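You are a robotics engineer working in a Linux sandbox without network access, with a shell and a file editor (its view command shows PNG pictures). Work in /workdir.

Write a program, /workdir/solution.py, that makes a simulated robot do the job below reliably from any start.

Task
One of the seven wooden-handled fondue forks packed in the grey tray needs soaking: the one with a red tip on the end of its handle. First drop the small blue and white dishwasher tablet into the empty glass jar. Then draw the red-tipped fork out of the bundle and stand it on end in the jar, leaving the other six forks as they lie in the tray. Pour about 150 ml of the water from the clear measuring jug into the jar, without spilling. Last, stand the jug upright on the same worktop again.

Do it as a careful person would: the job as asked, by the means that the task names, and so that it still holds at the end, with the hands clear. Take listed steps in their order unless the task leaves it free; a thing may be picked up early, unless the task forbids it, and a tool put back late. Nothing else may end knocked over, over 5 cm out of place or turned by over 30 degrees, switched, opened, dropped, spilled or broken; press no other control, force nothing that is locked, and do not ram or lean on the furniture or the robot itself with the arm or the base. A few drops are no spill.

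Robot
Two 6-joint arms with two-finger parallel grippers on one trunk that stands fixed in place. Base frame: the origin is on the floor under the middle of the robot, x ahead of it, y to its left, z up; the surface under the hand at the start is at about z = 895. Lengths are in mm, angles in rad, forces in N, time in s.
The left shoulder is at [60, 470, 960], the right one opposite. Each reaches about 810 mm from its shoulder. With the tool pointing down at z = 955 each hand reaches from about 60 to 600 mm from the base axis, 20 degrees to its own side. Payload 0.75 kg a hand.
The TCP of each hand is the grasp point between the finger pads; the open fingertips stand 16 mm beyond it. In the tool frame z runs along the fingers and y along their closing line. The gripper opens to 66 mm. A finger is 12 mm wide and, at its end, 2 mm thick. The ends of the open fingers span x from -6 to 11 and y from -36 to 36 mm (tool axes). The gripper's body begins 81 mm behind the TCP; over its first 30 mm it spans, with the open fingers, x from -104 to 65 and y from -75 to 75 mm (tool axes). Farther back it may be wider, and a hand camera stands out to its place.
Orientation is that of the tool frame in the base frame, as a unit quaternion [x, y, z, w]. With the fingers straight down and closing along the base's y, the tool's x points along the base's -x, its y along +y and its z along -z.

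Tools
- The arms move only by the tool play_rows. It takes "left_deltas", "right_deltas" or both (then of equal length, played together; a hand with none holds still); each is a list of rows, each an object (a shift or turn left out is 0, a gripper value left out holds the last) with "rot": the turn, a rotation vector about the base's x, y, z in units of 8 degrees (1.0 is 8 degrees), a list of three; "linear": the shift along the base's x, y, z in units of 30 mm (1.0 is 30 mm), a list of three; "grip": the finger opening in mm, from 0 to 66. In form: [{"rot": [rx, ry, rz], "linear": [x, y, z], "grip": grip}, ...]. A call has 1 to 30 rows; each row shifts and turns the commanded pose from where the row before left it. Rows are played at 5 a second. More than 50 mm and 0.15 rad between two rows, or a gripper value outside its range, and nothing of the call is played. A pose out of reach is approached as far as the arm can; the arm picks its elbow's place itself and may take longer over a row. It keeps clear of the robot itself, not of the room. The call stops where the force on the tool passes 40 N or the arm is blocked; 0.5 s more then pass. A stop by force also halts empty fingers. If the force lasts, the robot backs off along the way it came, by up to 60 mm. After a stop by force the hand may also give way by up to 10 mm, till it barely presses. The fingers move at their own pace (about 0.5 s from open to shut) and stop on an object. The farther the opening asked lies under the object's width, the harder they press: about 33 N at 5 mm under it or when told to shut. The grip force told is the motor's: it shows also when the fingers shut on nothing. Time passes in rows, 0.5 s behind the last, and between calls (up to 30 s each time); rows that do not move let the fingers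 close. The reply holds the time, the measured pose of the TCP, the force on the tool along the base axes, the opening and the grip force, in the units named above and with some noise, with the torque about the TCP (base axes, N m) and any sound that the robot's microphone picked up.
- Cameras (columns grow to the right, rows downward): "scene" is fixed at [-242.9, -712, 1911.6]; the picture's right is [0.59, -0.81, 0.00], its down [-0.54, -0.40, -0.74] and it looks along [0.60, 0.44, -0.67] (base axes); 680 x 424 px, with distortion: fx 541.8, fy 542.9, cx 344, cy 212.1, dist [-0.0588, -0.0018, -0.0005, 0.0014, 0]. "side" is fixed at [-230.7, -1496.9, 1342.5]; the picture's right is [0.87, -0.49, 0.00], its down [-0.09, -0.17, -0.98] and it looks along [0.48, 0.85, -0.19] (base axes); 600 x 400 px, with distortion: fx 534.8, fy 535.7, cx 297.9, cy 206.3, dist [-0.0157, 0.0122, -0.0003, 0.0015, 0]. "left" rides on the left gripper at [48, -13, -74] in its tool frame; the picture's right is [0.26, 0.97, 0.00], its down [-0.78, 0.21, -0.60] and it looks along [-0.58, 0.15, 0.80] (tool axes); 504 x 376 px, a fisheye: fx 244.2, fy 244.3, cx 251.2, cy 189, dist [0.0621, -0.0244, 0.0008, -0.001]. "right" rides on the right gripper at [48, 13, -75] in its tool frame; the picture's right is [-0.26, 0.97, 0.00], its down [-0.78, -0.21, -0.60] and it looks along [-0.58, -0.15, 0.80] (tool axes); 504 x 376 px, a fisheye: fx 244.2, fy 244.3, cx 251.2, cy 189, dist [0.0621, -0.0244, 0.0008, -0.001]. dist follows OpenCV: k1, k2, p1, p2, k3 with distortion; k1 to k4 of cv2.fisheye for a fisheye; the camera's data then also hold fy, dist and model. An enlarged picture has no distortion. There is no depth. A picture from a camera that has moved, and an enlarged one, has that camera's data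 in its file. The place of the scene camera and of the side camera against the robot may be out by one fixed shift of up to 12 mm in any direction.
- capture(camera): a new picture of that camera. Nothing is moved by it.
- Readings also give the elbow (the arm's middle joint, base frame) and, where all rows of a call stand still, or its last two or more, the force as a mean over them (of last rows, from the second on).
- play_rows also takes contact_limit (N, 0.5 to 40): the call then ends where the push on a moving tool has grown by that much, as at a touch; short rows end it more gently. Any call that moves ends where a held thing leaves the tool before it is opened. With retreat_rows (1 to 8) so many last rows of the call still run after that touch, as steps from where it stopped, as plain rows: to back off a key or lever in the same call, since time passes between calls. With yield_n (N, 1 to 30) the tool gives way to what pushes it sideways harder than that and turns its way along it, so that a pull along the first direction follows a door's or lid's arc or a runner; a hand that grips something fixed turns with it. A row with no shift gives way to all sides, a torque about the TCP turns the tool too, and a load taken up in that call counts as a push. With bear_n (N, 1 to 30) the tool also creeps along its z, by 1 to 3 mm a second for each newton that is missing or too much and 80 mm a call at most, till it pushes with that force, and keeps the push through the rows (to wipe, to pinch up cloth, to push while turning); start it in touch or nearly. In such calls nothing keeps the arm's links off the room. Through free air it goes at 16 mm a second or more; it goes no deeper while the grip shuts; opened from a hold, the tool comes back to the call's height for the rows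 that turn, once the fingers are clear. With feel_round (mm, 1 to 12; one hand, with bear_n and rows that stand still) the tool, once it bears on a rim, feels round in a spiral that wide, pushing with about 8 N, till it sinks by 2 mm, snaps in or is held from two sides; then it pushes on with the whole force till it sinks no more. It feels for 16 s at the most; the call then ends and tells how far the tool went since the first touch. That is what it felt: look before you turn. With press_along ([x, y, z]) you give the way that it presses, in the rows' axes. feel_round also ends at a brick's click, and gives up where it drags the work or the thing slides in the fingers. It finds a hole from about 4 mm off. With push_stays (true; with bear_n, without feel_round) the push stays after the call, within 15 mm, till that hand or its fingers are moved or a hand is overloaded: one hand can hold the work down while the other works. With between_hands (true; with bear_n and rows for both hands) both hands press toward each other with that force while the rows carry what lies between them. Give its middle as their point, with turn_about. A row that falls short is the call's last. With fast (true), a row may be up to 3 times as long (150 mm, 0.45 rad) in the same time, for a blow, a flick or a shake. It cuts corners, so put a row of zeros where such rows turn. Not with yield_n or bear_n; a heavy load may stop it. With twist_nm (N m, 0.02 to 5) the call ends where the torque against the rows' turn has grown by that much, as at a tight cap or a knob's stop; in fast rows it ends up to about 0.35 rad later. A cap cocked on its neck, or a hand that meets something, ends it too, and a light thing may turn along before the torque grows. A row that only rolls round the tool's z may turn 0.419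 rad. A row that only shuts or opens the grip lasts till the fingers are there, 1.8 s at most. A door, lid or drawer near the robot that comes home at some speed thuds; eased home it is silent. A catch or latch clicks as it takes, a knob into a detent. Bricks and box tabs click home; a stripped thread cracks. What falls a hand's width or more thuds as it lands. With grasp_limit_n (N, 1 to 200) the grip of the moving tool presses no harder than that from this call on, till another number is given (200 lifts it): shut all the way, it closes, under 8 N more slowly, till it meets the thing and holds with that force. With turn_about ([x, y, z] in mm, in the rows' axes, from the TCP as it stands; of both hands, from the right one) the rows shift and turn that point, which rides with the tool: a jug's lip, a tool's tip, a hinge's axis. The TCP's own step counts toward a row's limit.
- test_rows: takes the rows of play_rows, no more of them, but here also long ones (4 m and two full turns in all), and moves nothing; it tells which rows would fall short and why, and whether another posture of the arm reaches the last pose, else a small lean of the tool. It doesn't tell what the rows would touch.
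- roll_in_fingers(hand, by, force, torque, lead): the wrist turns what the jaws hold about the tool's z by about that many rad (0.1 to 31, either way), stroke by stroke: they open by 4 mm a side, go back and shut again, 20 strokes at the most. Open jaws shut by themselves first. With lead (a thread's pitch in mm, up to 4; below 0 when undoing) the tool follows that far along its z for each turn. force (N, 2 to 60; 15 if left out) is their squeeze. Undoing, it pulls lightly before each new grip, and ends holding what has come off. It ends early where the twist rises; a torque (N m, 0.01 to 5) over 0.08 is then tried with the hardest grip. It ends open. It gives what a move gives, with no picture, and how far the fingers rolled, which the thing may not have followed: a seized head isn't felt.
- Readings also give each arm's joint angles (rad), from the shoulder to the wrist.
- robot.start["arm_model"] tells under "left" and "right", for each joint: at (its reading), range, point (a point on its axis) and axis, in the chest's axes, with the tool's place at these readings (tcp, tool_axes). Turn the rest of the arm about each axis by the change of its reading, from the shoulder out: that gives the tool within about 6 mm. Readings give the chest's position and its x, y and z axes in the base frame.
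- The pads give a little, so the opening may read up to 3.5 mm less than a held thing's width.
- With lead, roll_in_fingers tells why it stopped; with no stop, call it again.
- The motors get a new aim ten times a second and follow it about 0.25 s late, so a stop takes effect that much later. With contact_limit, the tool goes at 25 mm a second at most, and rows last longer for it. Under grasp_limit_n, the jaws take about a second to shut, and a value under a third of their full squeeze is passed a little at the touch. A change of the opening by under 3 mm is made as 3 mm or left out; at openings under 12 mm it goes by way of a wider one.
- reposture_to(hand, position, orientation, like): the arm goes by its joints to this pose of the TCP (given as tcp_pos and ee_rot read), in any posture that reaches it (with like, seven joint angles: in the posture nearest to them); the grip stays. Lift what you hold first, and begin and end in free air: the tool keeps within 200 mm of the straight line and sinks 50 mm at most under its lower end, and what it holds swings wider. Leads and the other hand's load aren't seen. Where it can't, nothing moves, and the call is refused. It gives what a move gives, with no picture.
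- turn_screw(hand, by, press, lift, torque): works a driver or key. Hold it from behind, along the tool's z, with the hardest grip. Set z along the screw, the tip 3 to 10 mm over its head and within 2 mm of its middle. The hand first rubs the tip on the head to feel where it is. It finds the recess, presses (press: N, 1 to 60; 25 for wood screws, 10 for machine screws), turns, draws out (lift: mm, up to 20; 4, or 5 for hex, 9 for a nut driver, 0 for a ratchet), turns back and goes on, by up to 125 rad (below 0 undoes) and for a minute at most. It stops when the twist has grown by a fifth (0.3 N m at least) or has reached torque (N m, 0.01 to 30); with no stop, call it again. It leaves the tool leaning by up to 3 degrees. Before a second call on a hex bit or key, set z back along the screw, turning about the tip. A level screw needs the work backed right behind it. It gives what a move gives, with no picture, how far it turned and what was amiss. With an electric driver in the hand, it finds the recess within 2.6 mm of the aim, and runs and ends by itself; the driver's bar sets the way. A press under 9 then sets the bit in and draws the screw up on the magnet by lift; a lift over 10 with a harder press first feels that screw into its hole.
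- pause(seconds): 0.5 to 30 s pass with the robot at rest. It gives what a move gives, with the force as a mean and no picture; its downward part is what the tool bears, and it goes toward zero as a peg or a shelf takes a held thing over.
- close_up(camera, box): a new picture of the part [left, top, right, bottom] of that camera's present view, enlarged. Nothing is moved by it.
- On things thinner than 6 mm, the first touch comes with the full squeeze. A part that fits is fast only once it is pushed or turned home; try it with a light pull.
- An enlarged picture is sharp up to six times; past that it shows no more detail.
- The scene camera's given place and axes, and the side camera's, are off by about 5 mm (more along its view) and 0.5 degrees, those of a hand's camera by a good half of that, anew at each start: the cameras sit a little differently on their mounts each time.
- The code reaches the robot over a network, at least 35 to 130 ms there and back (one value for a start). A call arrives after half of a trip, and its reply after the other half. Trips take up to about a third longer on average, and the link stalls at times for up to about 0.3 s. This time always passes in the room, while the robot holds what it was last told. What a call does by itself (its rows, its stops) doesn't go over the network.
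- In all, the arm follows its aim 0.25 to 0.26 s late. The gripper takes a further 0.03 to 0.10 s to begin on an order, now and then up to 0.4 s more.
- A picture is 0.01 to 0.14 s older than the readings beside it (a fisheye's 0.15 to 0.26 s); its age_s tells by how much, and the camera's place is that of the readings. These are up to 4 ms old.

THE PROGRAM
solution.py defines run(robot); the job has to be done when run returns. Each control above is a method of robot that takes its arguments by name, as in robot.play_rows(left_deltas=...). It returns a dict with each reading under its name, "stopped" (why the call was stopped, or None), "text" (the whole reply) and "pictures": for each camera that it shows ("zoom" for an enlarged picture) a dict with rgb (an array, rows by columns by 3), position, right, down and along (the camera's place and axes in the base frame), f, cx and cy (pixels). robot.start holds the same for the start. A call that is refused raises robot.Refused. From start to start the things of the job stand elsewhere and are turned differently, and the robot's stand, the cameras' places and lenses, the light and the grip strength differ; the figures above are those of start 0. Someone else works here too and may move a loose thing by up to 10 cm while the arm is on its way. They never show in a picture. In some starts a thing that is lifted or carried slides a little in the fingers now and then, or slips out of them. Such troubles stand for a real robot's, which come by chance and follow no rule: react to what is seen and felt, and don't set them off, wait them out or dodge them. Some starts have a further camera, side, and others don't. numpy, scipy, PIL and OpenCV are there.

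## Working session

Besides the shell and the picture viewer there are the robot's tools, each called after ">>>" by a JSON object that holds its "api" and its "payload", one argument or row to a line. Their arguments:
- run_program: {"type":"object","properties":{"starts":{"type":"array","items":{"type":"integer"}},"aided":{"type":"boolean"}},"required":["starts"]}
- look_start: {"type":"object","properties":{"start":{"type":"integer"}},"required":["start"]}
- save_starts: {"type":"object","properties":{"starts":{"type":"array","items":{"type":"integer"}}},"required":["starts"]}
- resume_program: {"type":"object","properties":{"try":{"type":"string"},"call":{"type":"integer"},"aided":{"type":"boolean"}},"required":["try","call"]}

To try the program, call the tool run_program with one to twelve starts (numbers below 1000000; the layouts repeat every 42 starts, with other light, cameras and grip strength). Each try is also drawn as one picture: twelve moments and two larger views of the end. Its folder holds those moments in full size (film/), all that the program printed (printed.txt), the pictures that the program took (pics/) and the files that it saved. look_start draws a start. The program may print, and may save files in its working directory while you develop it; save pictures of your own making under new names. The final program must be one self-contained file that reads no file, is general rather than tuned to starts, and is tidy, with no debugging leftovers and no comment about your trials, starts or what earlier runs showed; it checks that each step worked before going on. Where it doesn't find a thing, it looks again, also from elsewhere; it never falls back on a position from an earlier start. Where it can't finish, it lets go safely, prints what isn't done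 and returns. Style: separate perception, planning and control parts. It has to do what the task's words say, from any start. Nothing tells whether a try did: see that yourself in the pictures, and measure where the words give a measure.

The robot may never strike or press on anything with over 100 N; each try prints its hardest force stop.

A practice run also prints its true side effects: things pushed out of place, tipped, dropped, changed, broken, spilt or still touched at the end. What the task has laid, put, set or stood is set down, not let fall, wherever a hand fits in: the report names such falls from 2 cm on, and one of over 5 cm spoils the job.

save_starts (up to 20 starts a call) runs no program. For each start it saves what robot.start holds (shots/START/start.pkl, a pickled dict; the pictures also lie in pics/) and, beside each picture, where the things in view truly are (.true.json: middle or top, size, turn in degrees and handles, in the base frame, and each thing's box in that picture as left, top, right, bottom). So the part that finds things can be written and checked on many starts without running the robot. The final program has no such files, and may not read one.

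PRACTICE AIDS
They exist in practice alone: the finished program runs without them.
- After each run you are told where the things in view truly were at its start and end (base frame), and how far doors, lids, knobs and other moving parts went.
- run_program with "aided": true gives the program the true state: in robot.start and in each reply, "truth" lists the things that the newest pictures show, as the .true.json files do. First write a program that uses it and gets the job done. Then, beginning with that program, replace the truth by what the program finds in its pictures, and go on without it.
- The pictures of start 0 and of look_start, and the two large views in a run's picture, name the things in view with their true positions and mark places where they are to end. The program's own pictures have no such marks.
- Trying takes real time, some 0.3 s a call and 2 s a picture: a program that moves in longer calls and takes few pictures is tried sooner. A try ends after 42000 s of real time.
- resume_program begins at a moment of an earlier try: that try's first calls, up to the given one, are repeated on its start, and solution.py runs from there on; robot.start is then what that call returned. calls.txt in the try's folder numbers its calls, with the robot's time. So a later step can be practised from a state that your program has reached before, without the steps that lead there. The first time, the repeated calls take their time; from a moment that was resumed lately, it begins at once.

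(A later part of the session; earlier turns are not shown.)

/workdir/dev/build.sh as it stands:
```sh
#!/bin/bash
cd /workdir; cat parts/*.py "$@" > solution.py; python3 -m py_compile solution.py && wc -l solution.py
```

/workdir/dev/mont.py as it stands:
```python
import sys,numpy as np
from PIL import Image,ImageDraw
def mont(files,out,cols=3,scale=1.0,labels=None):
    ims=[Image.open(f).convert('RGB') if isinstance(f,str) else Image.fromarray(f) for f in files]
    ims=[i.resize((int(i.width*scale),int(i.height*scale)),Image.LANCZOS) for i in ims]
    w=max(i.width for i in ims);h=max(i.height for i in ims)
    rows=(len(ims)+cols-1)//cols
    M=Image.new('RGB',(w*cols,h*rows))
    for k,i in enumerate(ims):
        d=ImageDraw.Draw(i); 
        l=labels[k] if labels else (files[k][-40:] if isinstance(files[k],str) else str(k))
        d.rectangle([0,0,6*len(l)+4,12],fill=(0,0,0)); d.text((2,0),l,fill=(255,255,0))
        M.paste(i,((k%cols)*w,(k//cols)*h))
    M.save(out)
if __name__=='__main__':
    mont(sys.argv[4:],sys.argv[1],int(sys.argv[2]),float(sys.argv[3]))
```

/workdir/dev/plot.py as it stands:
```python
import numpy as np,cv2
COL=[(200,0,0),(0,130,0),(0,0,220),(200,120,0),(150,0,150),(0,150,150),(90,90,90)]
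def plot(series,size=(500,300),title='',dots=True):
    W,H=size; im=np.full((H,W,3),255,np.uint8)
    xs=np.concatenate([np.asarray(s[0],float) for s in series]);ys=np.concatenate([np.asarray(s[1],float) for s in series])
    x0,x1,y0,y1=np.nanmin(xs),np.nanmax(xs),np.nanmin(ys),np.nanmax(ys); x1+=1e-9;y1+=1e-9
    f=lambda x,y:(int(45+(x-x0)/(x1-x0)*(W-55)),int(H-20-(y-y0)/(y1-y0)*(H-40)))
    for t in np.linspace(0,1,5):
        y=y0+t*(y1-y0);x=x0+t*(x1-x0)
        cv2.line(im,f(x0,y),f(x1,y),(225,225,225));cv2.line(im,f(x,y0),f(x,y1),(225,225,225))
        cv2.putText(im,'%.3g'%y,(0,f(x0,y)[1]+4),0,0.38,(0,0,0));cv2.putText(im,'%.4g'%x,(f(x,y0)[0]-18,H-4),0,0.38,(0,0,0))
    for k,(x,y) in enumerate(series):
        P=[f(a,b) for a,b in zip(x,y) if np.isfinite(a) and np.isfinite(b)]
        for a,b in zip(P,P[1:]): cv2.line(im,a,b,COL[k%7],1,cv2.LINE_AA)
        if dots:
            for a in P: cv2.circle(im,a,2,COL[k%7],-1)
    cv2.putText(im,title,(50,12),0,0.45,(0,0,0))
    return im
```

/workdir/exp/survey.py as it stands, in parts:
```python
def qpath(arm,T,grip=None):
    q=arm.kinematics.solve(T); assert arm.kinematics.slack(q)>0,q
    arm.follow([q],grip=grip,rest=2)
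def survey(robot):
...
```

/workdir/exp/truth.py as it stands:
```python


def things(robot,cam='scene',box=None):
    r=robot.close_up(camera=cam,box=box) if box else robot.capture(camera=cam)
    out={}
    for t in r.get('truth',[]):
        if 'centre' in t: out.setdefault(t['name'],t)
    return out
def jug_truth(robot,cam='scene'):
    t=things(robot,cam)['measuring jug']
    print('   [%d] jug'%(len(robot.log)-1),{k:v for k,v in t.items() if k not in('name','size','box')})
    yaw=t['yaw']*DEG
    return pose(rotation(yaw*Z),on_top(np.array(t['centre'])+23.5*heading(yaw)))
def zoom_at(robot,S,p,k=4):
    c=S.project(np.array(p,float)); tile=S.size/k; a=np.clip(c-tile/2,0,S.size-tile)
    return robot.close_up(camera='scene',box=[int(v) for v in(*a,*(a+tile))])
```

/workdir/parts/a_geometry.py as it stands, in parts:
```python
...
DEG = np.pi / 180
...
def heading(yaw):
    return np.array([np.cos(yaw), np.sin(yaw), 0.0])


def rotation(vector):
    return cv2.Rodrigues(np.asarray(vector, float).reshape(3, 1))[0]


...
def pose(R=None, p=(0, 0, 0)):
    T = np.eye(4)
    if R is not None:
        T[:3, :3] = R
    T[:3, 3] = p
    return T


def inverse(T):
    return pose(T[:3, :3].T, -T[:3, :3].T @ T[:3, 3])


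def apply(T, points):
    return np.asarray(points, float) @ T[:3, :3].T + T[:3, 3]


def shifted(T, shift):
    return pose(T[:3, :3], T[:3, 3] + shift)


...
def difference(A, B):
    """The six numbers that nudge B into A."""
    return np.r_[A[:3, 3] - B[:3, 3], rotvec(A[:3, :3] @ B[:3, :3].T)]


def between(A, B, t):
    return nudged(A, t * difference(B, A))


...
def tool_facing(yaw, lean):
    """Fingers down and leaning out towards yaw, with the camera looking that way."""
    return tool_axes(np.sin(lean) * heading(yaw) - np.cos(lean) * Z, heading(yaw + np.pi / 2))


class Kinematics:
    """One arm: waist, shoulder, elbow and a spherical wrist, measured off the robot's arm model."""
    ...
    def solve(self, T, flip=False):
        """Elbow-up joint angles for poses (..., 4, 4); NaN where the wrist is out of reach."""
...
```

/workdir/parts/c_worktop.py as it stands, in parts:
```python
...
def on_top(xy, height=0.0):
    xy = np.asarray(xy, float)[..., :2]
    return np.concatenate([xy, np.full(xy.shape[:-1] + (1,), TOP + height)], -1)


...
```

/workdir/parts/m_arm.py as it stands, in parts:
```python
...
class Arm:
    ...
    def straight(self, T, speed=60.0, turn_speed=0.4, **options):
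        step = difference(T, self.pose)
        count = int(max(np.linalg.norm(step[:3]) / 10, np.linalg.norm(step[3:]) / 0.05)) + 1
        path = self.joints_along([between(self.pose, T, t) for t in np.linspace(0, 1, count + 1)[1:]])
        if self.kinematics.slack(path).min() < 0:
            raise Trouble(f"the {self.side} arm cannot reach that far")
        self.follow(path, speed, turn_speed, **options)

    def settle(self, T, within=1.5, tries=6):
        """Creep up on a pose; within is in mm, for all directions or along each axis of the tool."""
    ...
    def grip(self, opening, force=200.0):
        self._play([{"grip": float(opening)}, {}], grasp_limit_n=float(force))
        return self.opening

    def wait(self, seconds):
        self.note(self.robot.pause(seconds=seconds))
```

>>> {"api": "run_program", "payload": {
  "starts": [5],
  "aided": true
}}

```text
start 5: the program ran to its end; ended at 186 s after 96 calls; force stops 0; side effects: none; picture: runs/013_start5/film.png
truly, at the start (base frame, mm): dishwasher tablet middle [302.0, 8.0, 902.0], turned -87.0 degrees; empty jar middle [440.0, -12.0, 957.0], turned -103.0 degrees; fondue fork middle [370.0, -265.0, 916.0], turned -90.0 degrees; empty jar top [440.0, -12.0, 901.0], turned -103.0 degrees; measuring jug middle [593.0, -184.0, 965.0], turned -9.0 degrees; right worktop top [480.0, -250.0, 895.0], turned -90.0 degrees; fondue fork middle [349.0, -265.0, 916.0], turned -90.0 degrees; fondue fork middle [391.0, -265.0, 916.0], turned -90.0 degrees; thermometer button middle [366.0, -582.0, 917.0], slid to -0.0 (shut 0.0, open 5.0); probe thermometer middle [402.0, -681.0, 904.0], turned -160.0 degrees; fork tray middle [370.0, -268.0, 910.0], turned 0.0 degrees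; fondue fork middle [307.0, -265.0, 916.0], turned -90.0 degrees; fondue fork middle [328.0, -265.0, 916.0], turned -90.0 degrees; fondue fork middle [412.0, -265.0, 916.0], turned -90.0 degrees; fondue fork middle [433.0, -265.0, 916.0], turned -90.0 degrees; kettle switch middle [603.0, -438.0, 933.0], turned to 0.0 degrees (shut 0.0, open 14.0)
truly, at the end (base frame, mm): dishwasher tablet middle [302.0, 8.0, 902.0], turned -87.0 degrees; empty jar middle [440.0, -12.0, 957.0], turned -103.0 degrees; fondue fork middle [370.0, -265.0, 916.0], turned -90.0 degrees; empty jar top [440.0, -12.0, 901.0], turned -103.0 degrees; measuring jug middle [586.0, -184.0, 965.0], turned -13.0 degrees; right worktop top [480.0, -250.0, 895.0], turned -90.0 degrees; fondue fork middle [349.0, -265.0, 916.0], turned -90.0 degrees; fondue fork middle [391.0, -265.0, 916.0], turned -90.0 degrees; fondue fork middle [433.0, -265.0, 916.0], turned -90.0 degrees; fondue fork middle [412.0, -265.0, 916.0], turned -90.0 degrees; kettle lid middle [701.0, -385.0, 1110.0], turned to -0.0 degrees (shut 0.0, open 82.0); fork tray middle [370.0, -268.0, 910.0], turned 0.0 degrees; fondue fork middle [328.0, -265.0, 916.0], turned -90.0 degrees; fondue fork middle [307.0, -265.0, 916.0], turned -90.0 degrees; kettle switch middle [603.0, -438.0, 933.0], turned to 0.0 degrees (shut 0.0, open 14.0); kettle middle [700.0, -413.0, 1009.0], turned -90.0 degrees
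truly, parts that move: thermometer button slides from 0 (shut) to 5 (open) mm: -0 at the start, -0 to -0 on the way, -0 at the end; kettle switch turns from 0 (shut) to 14 (open) degrees: 0 at the start, 0 to 0 on the way, 0 at the end; cooker front left knob turns from 180 (shut) to 0 (open) degrees: 180 at the start, 180 to 180 on the way, 180 at the end; cooker back left knob turns from 180 (shut) to 0 (open) degrees: 180 at the start, 180 to 180 on the way, 180 at the end; kettle lid turns from 0 (shut) to 82 (open) degrees: -0 at the start, -0 to -0 on the way, -0 at the end; top cutlery drawer slides from 0 (shut) to 410 (open) mm: 0 at the start, 0 to 0 on the way, 0 at the end; compost bucket handle turns from 0 (shut) to 170 (open) degrees: -0 at the start, -0 to -0 on the way, -0 at the end
es': [[531.0, -175.0, 973.0]]}
lifted [ 1.  -0.8 12.3 -1.   0.9 -0.3] 8.5 [ 13.79  12.72 -11.61]
   [36] jug {'centre': [593.0, -185.0, 971.0], 'yaw': -9.0, 'tilt': 6, 'foot_top_z': [894.0, 1049.0], 'handles': [[532.0, -176.0, 986.0]]}
lifted [-1.8  1.3 48.1  0.2  0.5 -0. ] 8.5 [ 15.26  13.25 -11.07]
   [39] jug {'centre': [584.0, -180.0, 992.0], 'yaw': -8.0, 'tilt': 20, 'foot_top_z': [901.0, 1083.0], 'handles': [[529.0, -173.0, 1022.0]]}
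   [44] jug {'centre': [592.0, -183.0, 965.0], 'yaw': -7.0, 'tilt': 0, 'foot_top_z': [895.0, 1035.0], 'handles': [[530.0, -175.0, 973.0]]}
   [48] jug {'centre': [592.0, -183.0, 965.0], 'yaw': -7.0, 'tilt': 0, 'foot_top_z': [895.0, 1035.0], 'handles': [[530.0, -175.0, 973.0]]}
az 45 err [-0.5  0.3  0.2  0.2  0.1 -0.1]
grip 8.6 25.3
   [59] jug {'centre': [593.0, -184.0, 965.0], 'yaw': -6.0, 'tilt': 0, 'foot_top_z': [895.0, 1035.0], 'handles': [[531.0, -177.0, 973.0]]}
lifted [-0.9  0.9 12.6  0.   1.6 -0.2] 8.5 [ 14.42   5.39 -11.81]
   [62] jug {'centre': [589.0, -183.0, 971.0], 'yaw': -7.0, 'tilt': 6, 'foot_top_z': [894.0, 1048.0], 'handles': [[529.0, -176.0, 986.0]]}
lifted [ 1.4 -1.6 48.5  0.4  0.5 -0.7] 8.5 [ 16.65   6.62 -11.1 ]
   [65] jug {'centre': [589.0, -189.0, 1000.0], 'yaw': -10.0, 'tilt': 14, 'foot_top_z': [912.0, 1089.0], 'handles': [[531.0, -178.0, 1022.0]]}
   [70] jug {'centre': [590.0, -188.0, 967.0], 'yaw': -12.0, 'tilt': 1, 'foot_top_z': [894.0, 1039.0], 'handles': [[529.0, -176.0, 976.0]]}
   [74] jug {'centre': [589.0, -186.0, 965.0], 'yaw': -12.0, 'tilt': 0, 'foot_top_z': [895.0, 1035.0], 'handles': [[528.0, -173.0, 973.0]]}
az 85 err [ 0.6 -0.3  1.7  0.1 -0.2 -0.3]
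grip 8.8 25.5
   [81] jug {'centre': [590.0, -186.0, 965.0], 'yaw': -13.0, 'tilt': 0, 'foot_top_z': [895.0, 1036.0], 'handles': [[529.0, -173.0, 974.0]]}
lifted [ 1.  -1.4 12.4 -0.3  2.5 -0.4] 8.3 [ 13.78   5.87 -12.32]
   [84] jug {'centre': [588.0, -188.0, 972.0], 'yaw': -13.0, 'tilt': 6, 'foot_top_z': [894.0, 1050.0], 'handles': [[529.0, -175.0, 987.0]]}
lifted [-1.7  1.2 46.6  0.1  0.9 -0.3] 8.3 [ 16.68   5.03 -13.36]
   [87] jug {'centre': [586.0, -186.0, 1007.0], 'yaw': -13.0, 'tilt': 6, 'foot_top_z': [929.0, 1084.0], 'handles': [[526.0, -172.0, 1021.0]]}
   [92] jug {'centre': [588.0, -185.0, 968.0], 'yaw': -13.0, 'tilt': 3, 'foot_top_z': [894.0, 1041.0], 'handles': [[528.0, -171.0, 979.0]]}
   [96] jug {'centre': [586.0, -184.0, 965.0], 'yaw': -13.0, 'tilt': 0, 'foot_top_z': [895.0, 1035.0], 'handles': [[526.0, -170.0, 973.0]]}
```

```bash
cd /workdir && head -12 runs/013_start5/printed.txt; cd runs/013_start5; ls pics/*.png | tr '\n' ' '; python3 ../../dev/mont.py ../../out/m.png 3 0.9 pics/040_zoom.png pics/066_zoom.png pics/088_zoom.png pics/041_right.png pics/067_right.png pics/089_right.png; head -40 calls.txt | cut -c1-120
```

```text
right mount [ 0.11 -0.6   0.69 -0.37  0.2   0.04]
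left mount [-2.27  0.96  1.48  0.34  0.   -0.05]
scene [-9.57  4.42  3.53  0.13  0.04  0.41]
left [ 0.5  -0.61  0.65 -1.07  0.38 -2.25 -0.24  0.02 -0.01  0.01  0.21 -0.18] rms 0.23
right [-0.19 -0.05 -0.19  0.49  0.86  4.61  0.16  0.07  0.01  0.23  0.27 -0.42] rms 0.26
survey done at call 24
   [25] jug {'centre': [593.0, -184.0, 965.0], 'yaw': -9.0, 'tilt': 0, 'foot_top_z': [895.0, 1035.0], 'handles': [[531.0, -174.0, 973.0]]}
az 0 err [ 0.8  0.4 -0.2  0.2  0.3  0.1]
grip 8.5 24.9
   [33] jug {'centre': [593.0, -184.0, 965.0], 'yaw': -9.0, 'tilt': 0, 'foot_top_z': [895.0, 1035.0], 'handles': [[531.0, -175.0, 973.0]]}
lifted [ 1.  -0.8 12.3 -1.   0.9 -0.3] 8.5 [ 13.79  12.72 -11.61]
   [36] jug {'centre': [593.0, -185.0, 971.0], 'yaw': -9.0, 'tilt': 6, 'foot_top_z': [894.0, 1049.0], 'handles': [[532.0, -176.0, 986.0]]}
pics/000_left.png pics/000_right.png pics/000_scene.png pics/000_side.png pics/004_zoom.png pics/005_zoom.png pics/006_zoom.png pics/007_zoom.png pics/010_right.png pics/012_right.png pics/015_right.png pics/017_right.png pics/021_left.png pics/024_left.png pics/026_left.png pics/029_left.png pics/032_scene.png pics/040_right.png pics/042_scene.png pics/045_scene.png pics/049_scene.png pics/050_zoom.png pics/051_right.png pics/055_scene.png pics/060_scene.png pics/071_right.png pics/073_scene.png pics/076_scene.png pics/080_scene.png pics/081_zoom.png pics/082_right.png pics/085_scene.png pics/090_scene.png pics/096_right.png pics/098_scene.png pics/101_scene.png pics/104_scene.png pics/105_zoom.png pics/106_right.png pics/109_scene.png pics/113_scene.png 1 3.6 s play_rows
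2 7.3 s play_rows
3 7.4 s close_up
4 7.7 s close_up
5 7.8 s close_up
6 8.0 s close_up
7 12.7 s play_rows
8 12.9 s capture
9 15.9 s play_rows
10 16.1 s capture
11 19.7 s play_rows
12 19.8 s capture
13 23.9 s play_rows
14 24.0 s capture
15 30.8 s play_rows
16 35.1 s play_rows
17 35.2 s capture
18 38.6 s play_rows
19 38.8 s capture
20 42.7 s play_rows
21 42.8 s capture
22 47.0 s play_rows
23 47.1 s capture
24 54.0 s play_rows
25 56.8 s capture
26 62.9 s play_rows
27 66.4 s play_rows
28 67.4 s play_rows
29 70.0 s play_rows
30 71.3 s pause
31 71.4 s capture
32 72.7 s play_rows
33 72.8 s capture
34 75.3 s play_rows
35 76.9 s pause
36 77.1 s capture
37 80.0 s play_rows
38 85.6 s pause
39 85.7 s capture
40 85.9 s close_upTraceback (most recent call last):
  File "/workdir/runs/013_start5/../../dev/mont.py", line 16, in <module>
    mont(sys.argv[4:],sys.argv[1],int(sys.argv[2]),float(sys.argv[3]))
    ~~~~^^^^^^^^^^^^^^^^^^^^^^^^^^^^^^^^^^^^^^^^^^^^^^^^^^^^^^^^^^^^^^
  File "/workdir/runs/013_start5/../../dev/mont.py", line 4, in mont
    ims=[Image.open(f).convert('RGB') if isinstance(f,str) else Image.fromarray(f) for f in files]
         ~~~~~~~~~~^^^
    fp = builtins.open(filename, "rb")
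FileNotFoundError: [Errno 2] No such file or directory: 'pics/040_zoom.png'
```

View /workdir/out/m.png

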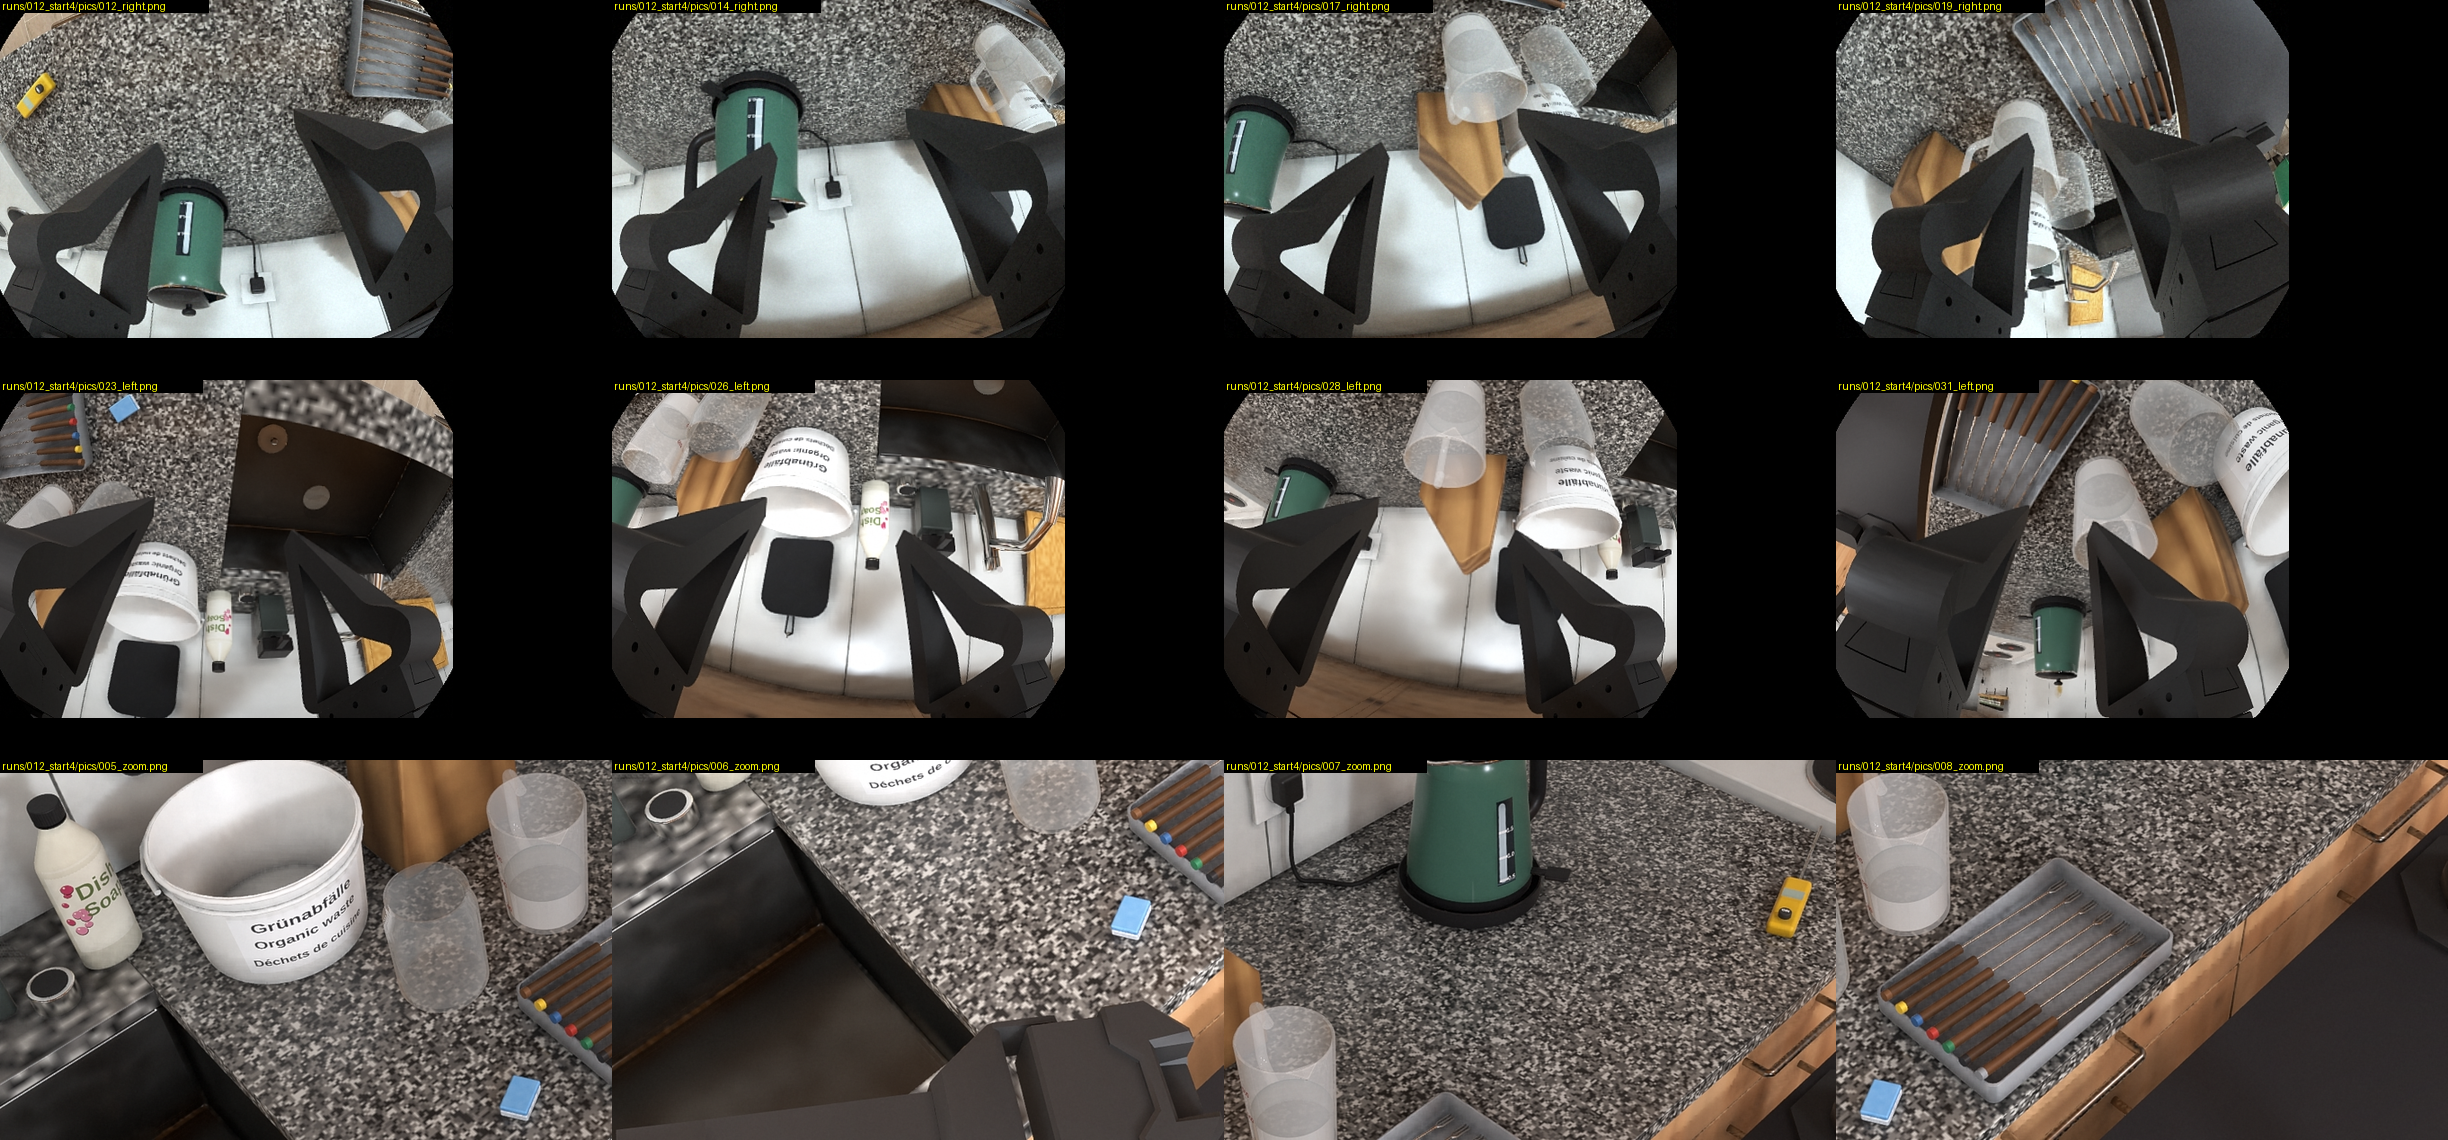

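```bash
cd /workdir/runs/013_start5; python3 ../../dev/mont.py ../../out/m.png 3 0.75 pics/050_zoom.png pics/081_zoom.png pics/105_zoom.png pics/051_right.png pics/082_right.png pics/106_right.png
```

```text
(no output)
```

View /workdir/out/m.png

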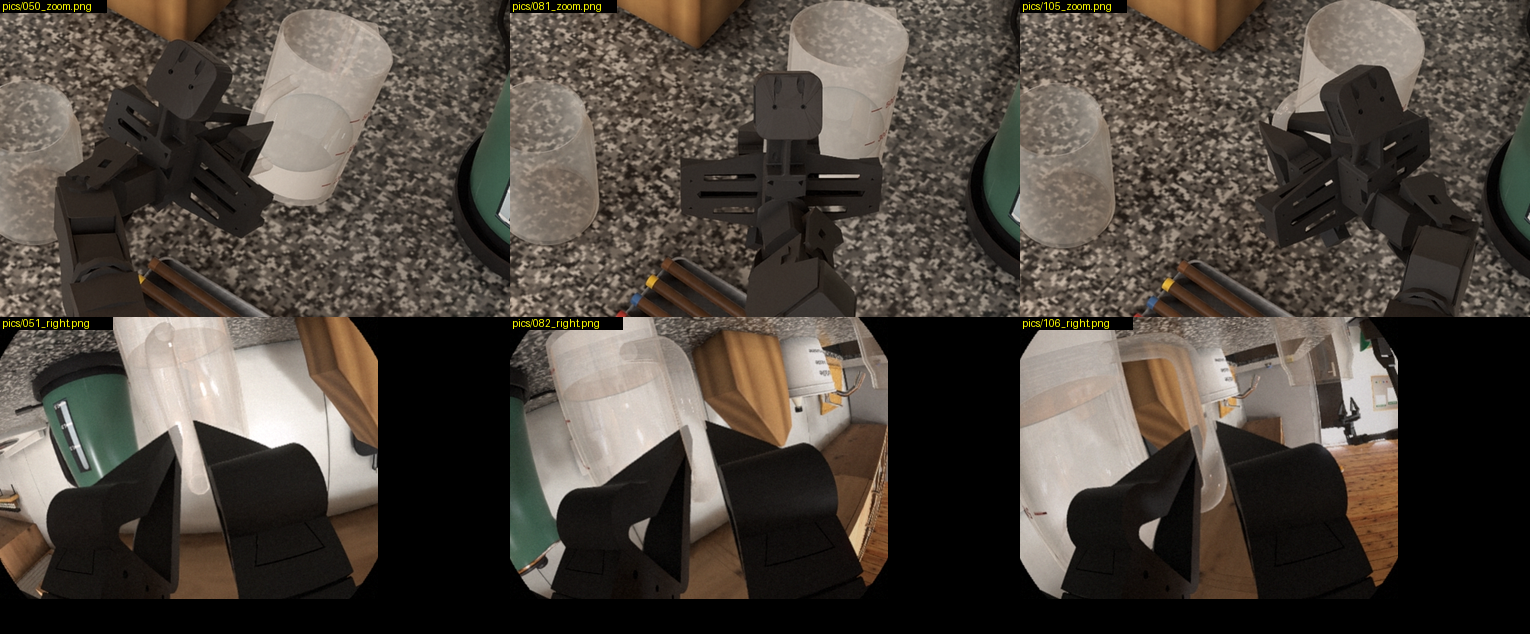

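```bash
cd /workdir && cat > exp/e2.py <<'E'
RESUME=('013_start5',24)
def tj(robot,label):
    t=things(robot)['measuring jug']; print(label,'[%d]'%(len(robot.log)-1),t['centre'],'yaw',t['yaw'],'tilt',t['tilt'],'handle',t['handles'][0],end=' | ')
    yaw=t['yaw']*DEG
    return pose(rotation(yaw*Z),on_top(np.array(t['centre'])+23.5*heading(yaw)))
def trial(robot,a,S,G,pre,opening):
    qpath(a,shifted(pre,[0,0,80]),opening); a.straight(pre); a.settle(pre,3,2); a.straight(G); a.settle(G,2,3)
    print('grip',a.grip(0),end=' '); 
    a.straight(shifted(G,[0,0,60]),speed=40); tj(robot,'up'); a.wait(10); tj(robot,'10s'); print(a.opening,np.round(difference(a.pose,G)*[1,1,1,57,57,57],1))
    zoom_at(robot,S,G[:3,3]); robot.capture(camera='right')
    a.straight(shifted(G,[0,0,5]),speed=30); a.straight(shifted(G,[0,0,-2]),speed=15)
    a.grip(opening); a.straight(pre); a.straight(shifted(pre,[0,0,80]))
def run(robot):
    arms,S,W,zooms,hand,park=survey(robot)
    a=arms['right']
    for az,pitch,z,depth in((85,15,90,20),(60,15,90,20),(0,25,92,20),(90,35,90,15)):
        print('\nHANDLE',az,pitch,z,depth); J=tj(robot,'')
        G=J@pose(tool_facing(az*DEG,(90-pitch)*DEG),[-87,0,z]); G=shifted(G,depth*G[:3,2])
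        trial(robot,a,S,G,shifted(G,-(50+depth)*G[:3,2]),30)
    for yaw,side,lean,depth in((25,1,45,15),(25,1,60,10)):
        print('\nRIM',yaw,lean,depth); J=tj(robot,'')
        G=pose(tool_facing(yaw*DEG,lean*DEG),J[:3,3]+46*side*heading(yaw*DEG+np.pi/2)+(140-depth)*Z+5*heading(yaw*DEG))
        trial(robot,a,S,G,shifted(G,[0,0,50]),30)
    tj(robot,'end')
E
dev/build.sh exp/survey.py exp/truth.py exp/e2.py dev/rec.py
```

```text
754 solution.py
```

>>> {"api": "resume_program", "payload": {
  "try": "013_start5",
  "call": 24,
  "aided": true
}}

```text
start 5: the program ran to its end; ended at 306 s after 110 calls; force stops 0; side effects: none; picture: runs/014_start5/film.png
truly, at the start (base frame, mm): dishwasher tablet middle [302.0, 8.0, 902.0], turned -87.0 degrees; empty jar middle [440.0, -12.0, 957.0], turned -103.0 degrees; fondue fork middle [370.0, -265.0, 916.0], turned -90.0 degrees; empty jar top [440.0, -12.0, 901.0], turned -103.0 degrees; measuring jug middle [593.0, -184.0, 965.0], turned -9.0 degrees; right worktop top [480.0, -250.0, 895.0], turned -90.0 degrees; fondue fork middle [349.0, -265.0, 916.0], turned -90.0 degrees; fondue fork middle [391.0, -265.0, 916.0], turned -90.0 degrees; thermometer button middle [366.0, -582.0, 917.0], slid to -0.0 (shut 0.0, open 5.0); probe thermometer middle [402.0, -681.0, 904.0], turned -160.0 degrees; fork tray middle [370.0, -268.0, 910.0], turned 0.0 degrees; fondue fork middle [307.0, -265.0, 916.0], turned -90.0 degrees; fondue fork middle [328.0, -265.0, 916.0], turned -90.0 degrees; fondue fork middle [412.0, -265.0, 916.0], turned -90.0 degrees; fondue fork middle [433.0, -265.0, 916.0], turned -90.0 degrees; kettle switch middle [603.0, -438.0, 933.0], turned to 0.0 degrees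 (shut 0.0, open 14.0)
truly, at the end (base frame, mm): dishwasher tablet middle [302.0, 8.0, 902.0], turned -87.0 degrees; empty jar middle [440.0, -12.0, 957.0], turned -103.0 degrees; fondue fork middle [370.0, -265.0, 916.0], turned -90.0 degrees; empty jar top [440.0, -12.0, 901.0], turned -103.0 degrees; measuring jug middle [611.0, -164.0, 965.0], turned 5.0 degrees; right worktop top [480.0, -250.0, 895.0], turned -90.0 degrees; fondue fork middle [349.0, -265.0, 916.0], turned -90.0 degrees; fondue fork middle [391.0, -265.0, 916.0], turned -90.0 degrees; wooden block middle [710.0, 65.0, 1005.0], turned -90.0 degrees; kettle lid middle [701.0, -385.0, 1110.0], turned to -0.0 degrees (shut 0.0, open 82.0); kettle base plug middle [880.0, -240.0, 1030.0], turned -90.0 degrees; fondue fork middle [433.0, -265.0, 916.0], turned -90.0 degrees; fondue fork middle [412.0, -265.0, 916.0], turned -90.0 degrees; kettle middle [700.0, -413.0, 1009.0], turned -90.0 degrees; kettle base cord middle [836.0, -270.0, 921.0]; kettle base middle [700.0, -382.0, 906.0], turned -90.0 degrees
truly, parts that move: thermometer button slides from 0 (shut) to 5 (open) mm: -0 at the start, -0 to -0 on the way, -0 at the end; kettle switch turns from 0 (shut) to 14 (open) degrees: 0 at the start, 0 to 0 on the way, 0 at the end; cooker front left knob turns from 180 (shut) to 0 (open) degrees: 180 at the start, 180 to 180 on the way, 180 at the end; cooker back left knob turns from 180 (shut) to 0 (open) degrees: 180 at the start, 180 to 180 on the way, 180 at the end; kettle lid turns from 0 (shut) to 82 (open) degrees: -0 at the start, -0 to -0 on the way, -0 at the end; top cutlery drawer slides from 0 (shut) to 410 (open) mm: 0 at the start, 0 to 0 on the way, 0 at the end; compost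 bucket handle turns from 0 (shut) to 170 (open) degrees: -0 at the start, -0 to -0 on the way, -0 at the end; top utensil drawer slides from 0 (shut) to 410 (open) mm: 0 at the start, 0 to 0 on the way, 0 at the end
right mount [ 0.11 -0.6   0.69 -0.37  0.2   0.04]
left mount [-2.27  0.96  1.48  0.34  0.   -0.05]
--- live from call 25
scene [-9.57  4.42  3.53  0.13  0.04  0.41]
left [ 0.5  -0.61  0.65 -1.07  0.38 -2.25 -0.24  0.02 -0.01  0.01  0.21 -0.18] rms 0.23
right [-0.19 -0.05 -0.19  0.49  0.86  4.61  0.16  0.07  0.01  0.23  0.27 -0.42] rms 0.26

HANDLE 85 15 90 20
 [25] [593.0, -184.0, 965.0] yaw -9.0 tilt 0 handle [531.0, -174.0, 973.0] | grip 5.8 up [33] [591.0, -183.0, 998.0] yaw -10.0 tilt 9 handle [532.0, -172.0, 1016.0] | 10s [35] [592.0, -182.0, 1004.0] yaw -10.0 tilt 9 handle [532.0, -172.0, 1022.0] | 5.4 [ 0.5  2.2 47.2  0.2  3.2 -0.2]

HANDLE 60 15 90 20
 [43] [589.0, -183.0, 965.0] yaw -10.0 tilt 0 handle [528.0, -172.0, 973.0] | grip 5.6 up [50] [589.0, -186.0, 1000.0] yaw -12.0 tilt 8 handle [529.0, -174.0, 1016.0] | 10s [52] [591.0, -188.0, 1006.0] yaw -13.0 tilt 8 handle [531.0, -175.0, 1023.0] | 5.4 [ 3.7 -2.2 47.6  0.1  2.2 -0.9]

HANDLE 0 25 92 20
 [60] [586.0, -184.0, 965.0] yaw -11.0 tilt 0 handle [525.0, -172.0, 973.0] | grip 5.6 up [67] [578.0, -180.0, 985.0] yaw -10.0 tilt 22 handle [525.0, -170.0, 1016.0] | 10s [69] [577.0, -179.0, 988.0] yaw -10.0 tilt 25 handle [525.0, -169.0, 1022.0] | 5.8 [-0.   2.7 47.8 -0.7  1.  -0.1]

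HANDLE 90 35 90 15
 [77] [585.0, -183.0, 965.0] yaw -9.0 tilt 0 handle [523.0, -173.0, 973.0] | grip 8.3 up [83] [584.0, -178.0, 996.0] yaw -9.0 tilt 9 handle [524.0, -169.0, 1014.0] | 10s [85] [584.0, -178.0, 1002.0] yaw -8.0 tilt 8 handle [524.0, -169.0, 1019.0] | 8.1 [-0.1  1.1 45.4 -1.   2.5  0. ]

RIM 25 45 15
 [93] [584.0, -178.0, 965.0] yaw -6.0 tilt 0 handle [522.0, -171.0, 973.0] | grip 7.9 up [104] [590.0, -171.0, 998.0] yaw 0.0 tilt 6 handle [527.0, -172.0, 1001.0] | 10s [106] [590.0, -171.0, 998.0] yaw 1.0 tilt 6 handle [527.0, -172.0, 1001.0] | 4.9 [-1.8  3.4 41.6 -0.5  1.9  0.3]

RIM 25 60 10
 [114] [605.0, -171.0, 965.0] yaw 3.0 tilt 0 handle [543.0, -174.0, 973.0] | grip 6.5 up [124] [599.0, -162.0, 976.0] yaw -1.0 tilt 3 handle [537.0, -162.0, 985.0] | 10s [126] [600.0, -161.0, 977.0] yaw -1.0 tilt 3 handle [538.0, -161.0, 986.0] | 4.7 [-5.8  3.  25.3  0.3  4.7 -1.2]
end [134] [611.0, -164.0, 965.0] yaw 5.0 tilt 0 handle [549.0, -169.0, 973.0] |
```

```bash
cd /workdir && cat > exp/e3.py <<'E'
RESUME=('013_start5',24)
def tj(robot,label):
    th=things(robot); t=th['measuring jug']; print(label,'[%d]'%(len(robot.log)-1),{k:v for k,v in t.items() if k not in('name','size','foot_top_z')})
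    yaw=t['yaw']*DEG
    return t
def jugpose(t):
    yaw=t['yaw']*DEG; R=rotation(yaw*Z)@rotation(t['tilt']*DEG*Y)
    return pose(R,np.array(t['centre'])-R@[-23.5,0,70])
def run(robot):
    arms,S,W,zooms,hand,park=survey(robot)
    a=arms['right']; b=arms['left']; jar=np.array([440,-12,895.])
    qpath(b,pose(tool_facing(-1.2,55*DEG),[420,250,1100]))
    qpath(b,pose(tool_facing(-1.7,55*DEG),[462,150,1000])); b.settle(pose(tool_facing(-1.7,55*DEG),[462,150,1000]),3,2)
    J=jugpose(tj(robot,'start'))
    g=pose(tool_facing(80*DEG,75*DEG),[-87,0,92]); g=shifted(g,6*g[:3,2]); G=J@g
    pre=shifted(G,-55*G[:3,2])
    qpath(a,shifted(pre,[0,0,80]),30); a.straight(pre); a.settle(pre,3,2); a.straight(G); a.settle(G,2,3)
    print('grip',a.grip(0))
    a.straight(shifted(G,[0,0,60]),speed=40); a.straight(shifted(G,[0,0,100]),speed=60)
    Jt=jugpose(tj(robot,'up')); held=inverse(a.pose)@Jt; print(np.round(difference(inverse(held),g)*[1,1,1,57,57,57],1))
    lip=np.array([48,0,140.]); yaw=-35*DEG
    def goal(tilt,back,up):
        R=rotation(yaw*Z)@rotation(tilt*DEG*Y); return pose(R,jar+(125+up)*Z-back*heading(yaw)-R@lip)@inverse(held)
    a.straight(pose(a.pose[:3,:3],[400,-200,1100]),speed=100)
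    a.straight(pose(goal(0,70,90)[:3,:3],[260,-60,1100]),speed=100)
    a.straight(goal(0,75,80),speed=100)
    def shots():
        robot.capture(camera='left'); zoom_at(robot,S,jar+80*Z,4)
    shots(); print('READY',len(robot.log)-1)
    for tilt,back,up in((20,55,70),(40,30,55),(52,16,36),(58,13,30),(62,12,27),(64,12,26),(66,12,25),(68,12,24),(70,12,23),(72,12,22),(74,12,21),(76,12,20)):
        G=goal(tilt,back,up); a.straight(G,speed=40,turn_speed=0.2)
        if tilt<55: a.settle(G,3,2)
        robot.capture(camera='left'); a.wait(2); 
        Jt=jugpose(tj(robot,'tilt %d'%tilt)); 
        print('    lip',np.round(apply(Jt,lip)-jar-125*Z),'arm',np.round(difference(a.pose,G)*[1,1,1,57,57,57],1),'inhand',np.round(difference(Jt,a.pose@held)*[1,1,1,57,57,57],1),robot.last['text'][-200:] if 0 else '')
        if tilt<55: held=inverse(a.pose)@Jt
        shots()
    for tilt,back,up in((52,16,36),(20,55,70),(0,75,80)):
        a.straight(goal(tilt,back,up),speed=50,turn_speed=0.3)
    shots(); tj(robot,'end')
E
dev/build.sh exp/survey.py exp/truth.py exp/e3.py dev/rec.py
```

```text
770 solution.py
```

>>> {"api": "resume_program", "payload": {
  "try": "013_start5",
  "call": 24,
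  "aided": true
}}

```text
start 5: the program crashed; ended at 95 s after 15 calls; force stops 0; side effects: measuring jug is still touched; picture: runs/015_start5/film.png
truly, at the start (base frame, mm): dishwasher tablet middle [302.0, 8.0, 902.0], turned -87.0 degrees; empty jar middle [440.0, -12.0, 957.0], turned -103.0 degrees; fondue fork middle [370.0, -265.0, 916.0], turned -90.0 degrees; empty jar top [440.0, -12.0, 901.0], turned -103.0 degrees; measuring jug middle [593.0, -184.0, 965.0], turned -9.0 degrees; right worktop top [480.0, -250.0, 895.0], turned -90.0 degrees; fondue fork middle [349.0, -265.0, 916.0], turned -90.0 degrees; fondue fork middle [391.0, -265.0, 916.0], turned -90.0 degrees; thermometer button middle [366.0, -582.0, 917.0], slid to -0.0 (shut 0.0, open 5.0); probe thermometer middle [402.0, -681.0, 904.0], turned -160.0 degrees; fork tray middle [370.0, -268.0, 910.0], turned 0.0 degrees; fondue fork middle [307.0, -265.0, 916.0], turned -90.0 degrees; fondue fork middle [328.0, -265.0, 916.0], turned -90.0 degrees; fondue fork middle [412.0, -265.0, 916.0], turned -90.0 degrees; fondue fork middle [433.0, -265.0, 916.0], turned -90.0 degrees; kettle switch middle [603.0, -438.0, 933.0], turned to 0.0 degrees (shut 0.0, open 14.0)
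truly, at the end (base frame, mm): dishwasher tablet middle [302.0, 8.0, 902.0], turned -87.0 degrees; empty jar middle [440.0, -12.0, 957.0], turned -103.0 degrees; fondue fork middle [370.0, -265.0, 916.0], turned -90.0 degrees; empty jar top [440.0, -12.0, 901.0], turned -103.0 degrees; measuring jug middle [458.0, -217.0, 1081.0], turned -9.0 degrees; right worktop top [480.0, -250.0, 895.0], turned -90.0 degrees; fondue fork middle [349.0, -265.0, 916.0], turned -90.0 degrees; fondue fork middle [391.0, -265.0, 916.0], turned -90.0 degrees; fondue fork middle [412.0, -265.0, 916.0], turned -90.0 degrees; fondue fork middle [433.0, -265.0, 916.0], turned -90.0 degrees; fondue fork middle [328.0, -265.0, 916.0], turned -90.0 degrees; fondue fork middle [307.0, -265.0, 916.0], turned -90.0 degrees; fork tray middle [370.0, -268.0, 910.0], turned 0.0 degrees; top cutlery drawer middle [495.0, 75.0, 796.0], slid to 0.0 (shut 0.0, open 410.0); wooden block middle [710.0, 65.0, 1005.0], turned -90.0 degrees; compost bucket middle [705.0, 265.0, 963.0], turned -90.0 degrees
truly, parts that move: thermometer button slides from 0 (shut) to 5 (open) mm: -0 at the start, -0 to -0 on the way, -0 at the end; kettle switch turns from 0 (shut) to 14 (open) degrees: 0 at the start, 0 to 0 on the way, 0 at the end; cooker front left knob turns from 180 (shut) to 0 (open) degrees: 180 at the start, 180 to 180 on the way, 180 at the end; cooker back left knob turns from 180 (shut) to 0 (open) degrees: 180 at the start, 180 to 180 on the way, 180 at the end; top cutlery drawer slides from 0 (shut) to 410 (open) mm: 0 at the start, 0 to 0 on the way, 0 at the end; compost bucket handle turns from 0 (shut) to 170 (open) degrees: -0 at the start, -0 to -0 on the way, -0 at the end; top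 utensil drawer slides from 0 (shut) to 410 (open) mm: 0 at the start, 0 to 0 on the way, 0 at the end; kettle lid turns from 0 (shut) to 82 (open) degrees: -0 at the start, -0 to -0 on the way, -0 at the end
right mount [ 0.11 -0.6   0.69 -0.37  0.2   0.04]
left mount [-2.27  0.96  1.48  0.34  0.   -0.05]
--- live from call 25
scene [-9.57  4.42  3.53  0.13  0.04  0.41]
left [ 0.5  -0.61  0.65 -1.07  0.38 -2.25 -0.24  0.02 -0.01  0.01  0.21 -0.18] rms 0.23
right [-0.19 -0.05 -0.19  0.49  0.86  4.61  0.16  0.07  0.01  0.23  0.27 -0.42] rms 0.26
start [29] {'centre': [593.0, -184.0, 965.0], 'yaw': -9.0, 'tilt': 0, 'handles': [[531.0, -174.0, 973.0]]}
grip 8.5
up [38] {'centre': [589.0, -181.0, 1059.0], 'yaw': -9.0, 'tilt': 6, 'handles': [[529.0, -172.0, 1073.0]]}
[-1.5 -0.1 -0.4  0.3 -5.4  0.4]
Traceback (most recent call last):
  File "solution.py", line 769, in run
    try: _run(r)
         ~~~~^^^
  File "solution.py", line 713, in run
    a.straight(pose(goal(0,70,90)[:3,:3],[260,-60,1100]),speed=100)
    ~~~~~~~~~~^^^^^^^^^^^^^^^^^^^^^^^^^^^^^^^^^^^^^^^^^^^^^^^^^^^^^
  File "solution.py", line 614, in straight
    raise Trouble(f"the {self.side} arm cannot reach that far")
<run_path>.Trouble: the right arm cannot reach that far
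```

```bash
cd /workdir && cat > dev/env.py <<'E'
import sys,glob,pickle,json,os
import numpy as np
np.set_printoptions(suppress=True,linewidth=160,precision=2)
sys.path.insert(0,'/workdir/dev')
for _f in sorted(glob.glob('/workdir/parts/*.py')): exec(compile(open(_f).read(),_f,'exec'))
from mont import mont
from plot import plot
def start_of(s): return pickle.load(open(f'/workdir/shots/{s}/start.pkl','rb'))
_st=start_of(0)
KIN={h:Kinematics(_st['arm_model'][h],np.array(_st['chest position'],float)) for h in('left','right')}
def load_rec(run):
    log=pickle.load(open(f'/workdir/runs/{run}/rec.pkl','rb'))
    for n,k,r in log:
        for p in r.get('pictures',{}).values(): p['rgb']=cv2.imdecode(p['rgb'],1)
    return log
E
python3 - <<'E'
exec(open('/workdir/dev/env.py').read())
K=KIN['right']; print(K.low,K.high,K.upper_zero,K.fore_zero)
A=pose(tool_facing(71*DEG,75*DEG),[400,-200,1100]);B=pose(tool_facing(45*DEG,75*DEG),[260,-60,1100]);C=pose(tool_facing(45*DEG,75*DEG),[270,110,1060])
for T in(A,between(A,B,.5),B,between(B,C,.5),C): print(K.solve(T),K.solve(T,True))
E
```

```text
[-3.05 -1.82  0.03 -3.05 -1.83 -3.05] [3.05 1.22 3.11 3.05 2.2  3.05] 0.19590278353596563 -7.176288804555675e-05
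[ 0.31 -0.15  2.11  1.54  0.89 -1.86] [ 0.31 -0.15  2.11 -1.6  -0.89  1.28]
[ 0.81 -0.31  2.26  2.1   0.23 -2.16] [ 0.81 -0.31  2.26 -1.04 -0.23  0.98]
[ 1.34 -0.18  2.14 -1.71  0.54  1.89] [ 1.34 -0.18  2.14  1.43 -0.54 -1.25]
[ 1.38  0.1   1.88 -1.72  0.58  1.93] [ 1.38  0.1   1.88  1.42 -0.58 -1.21]
[ 1.41  0.39  1.54 -1.62  0.6   1.81] [ 1.41  0.39  1.54  1.52 -0.6  -1.33]
```

```bash
cd /workdir && sed -i 's/yaw=-35\*DEG/yaw=15*DEG/; s/\[260,-60,1100\]/[260,-110,1090]/; s/\[400,-200,1100\]/[330,-200,1100]/' exp/e3.py && dev/build.sh exp/survey.py exp/truth.py exp/e3.py dev/rec.py
```

```text
770 solution.py
```

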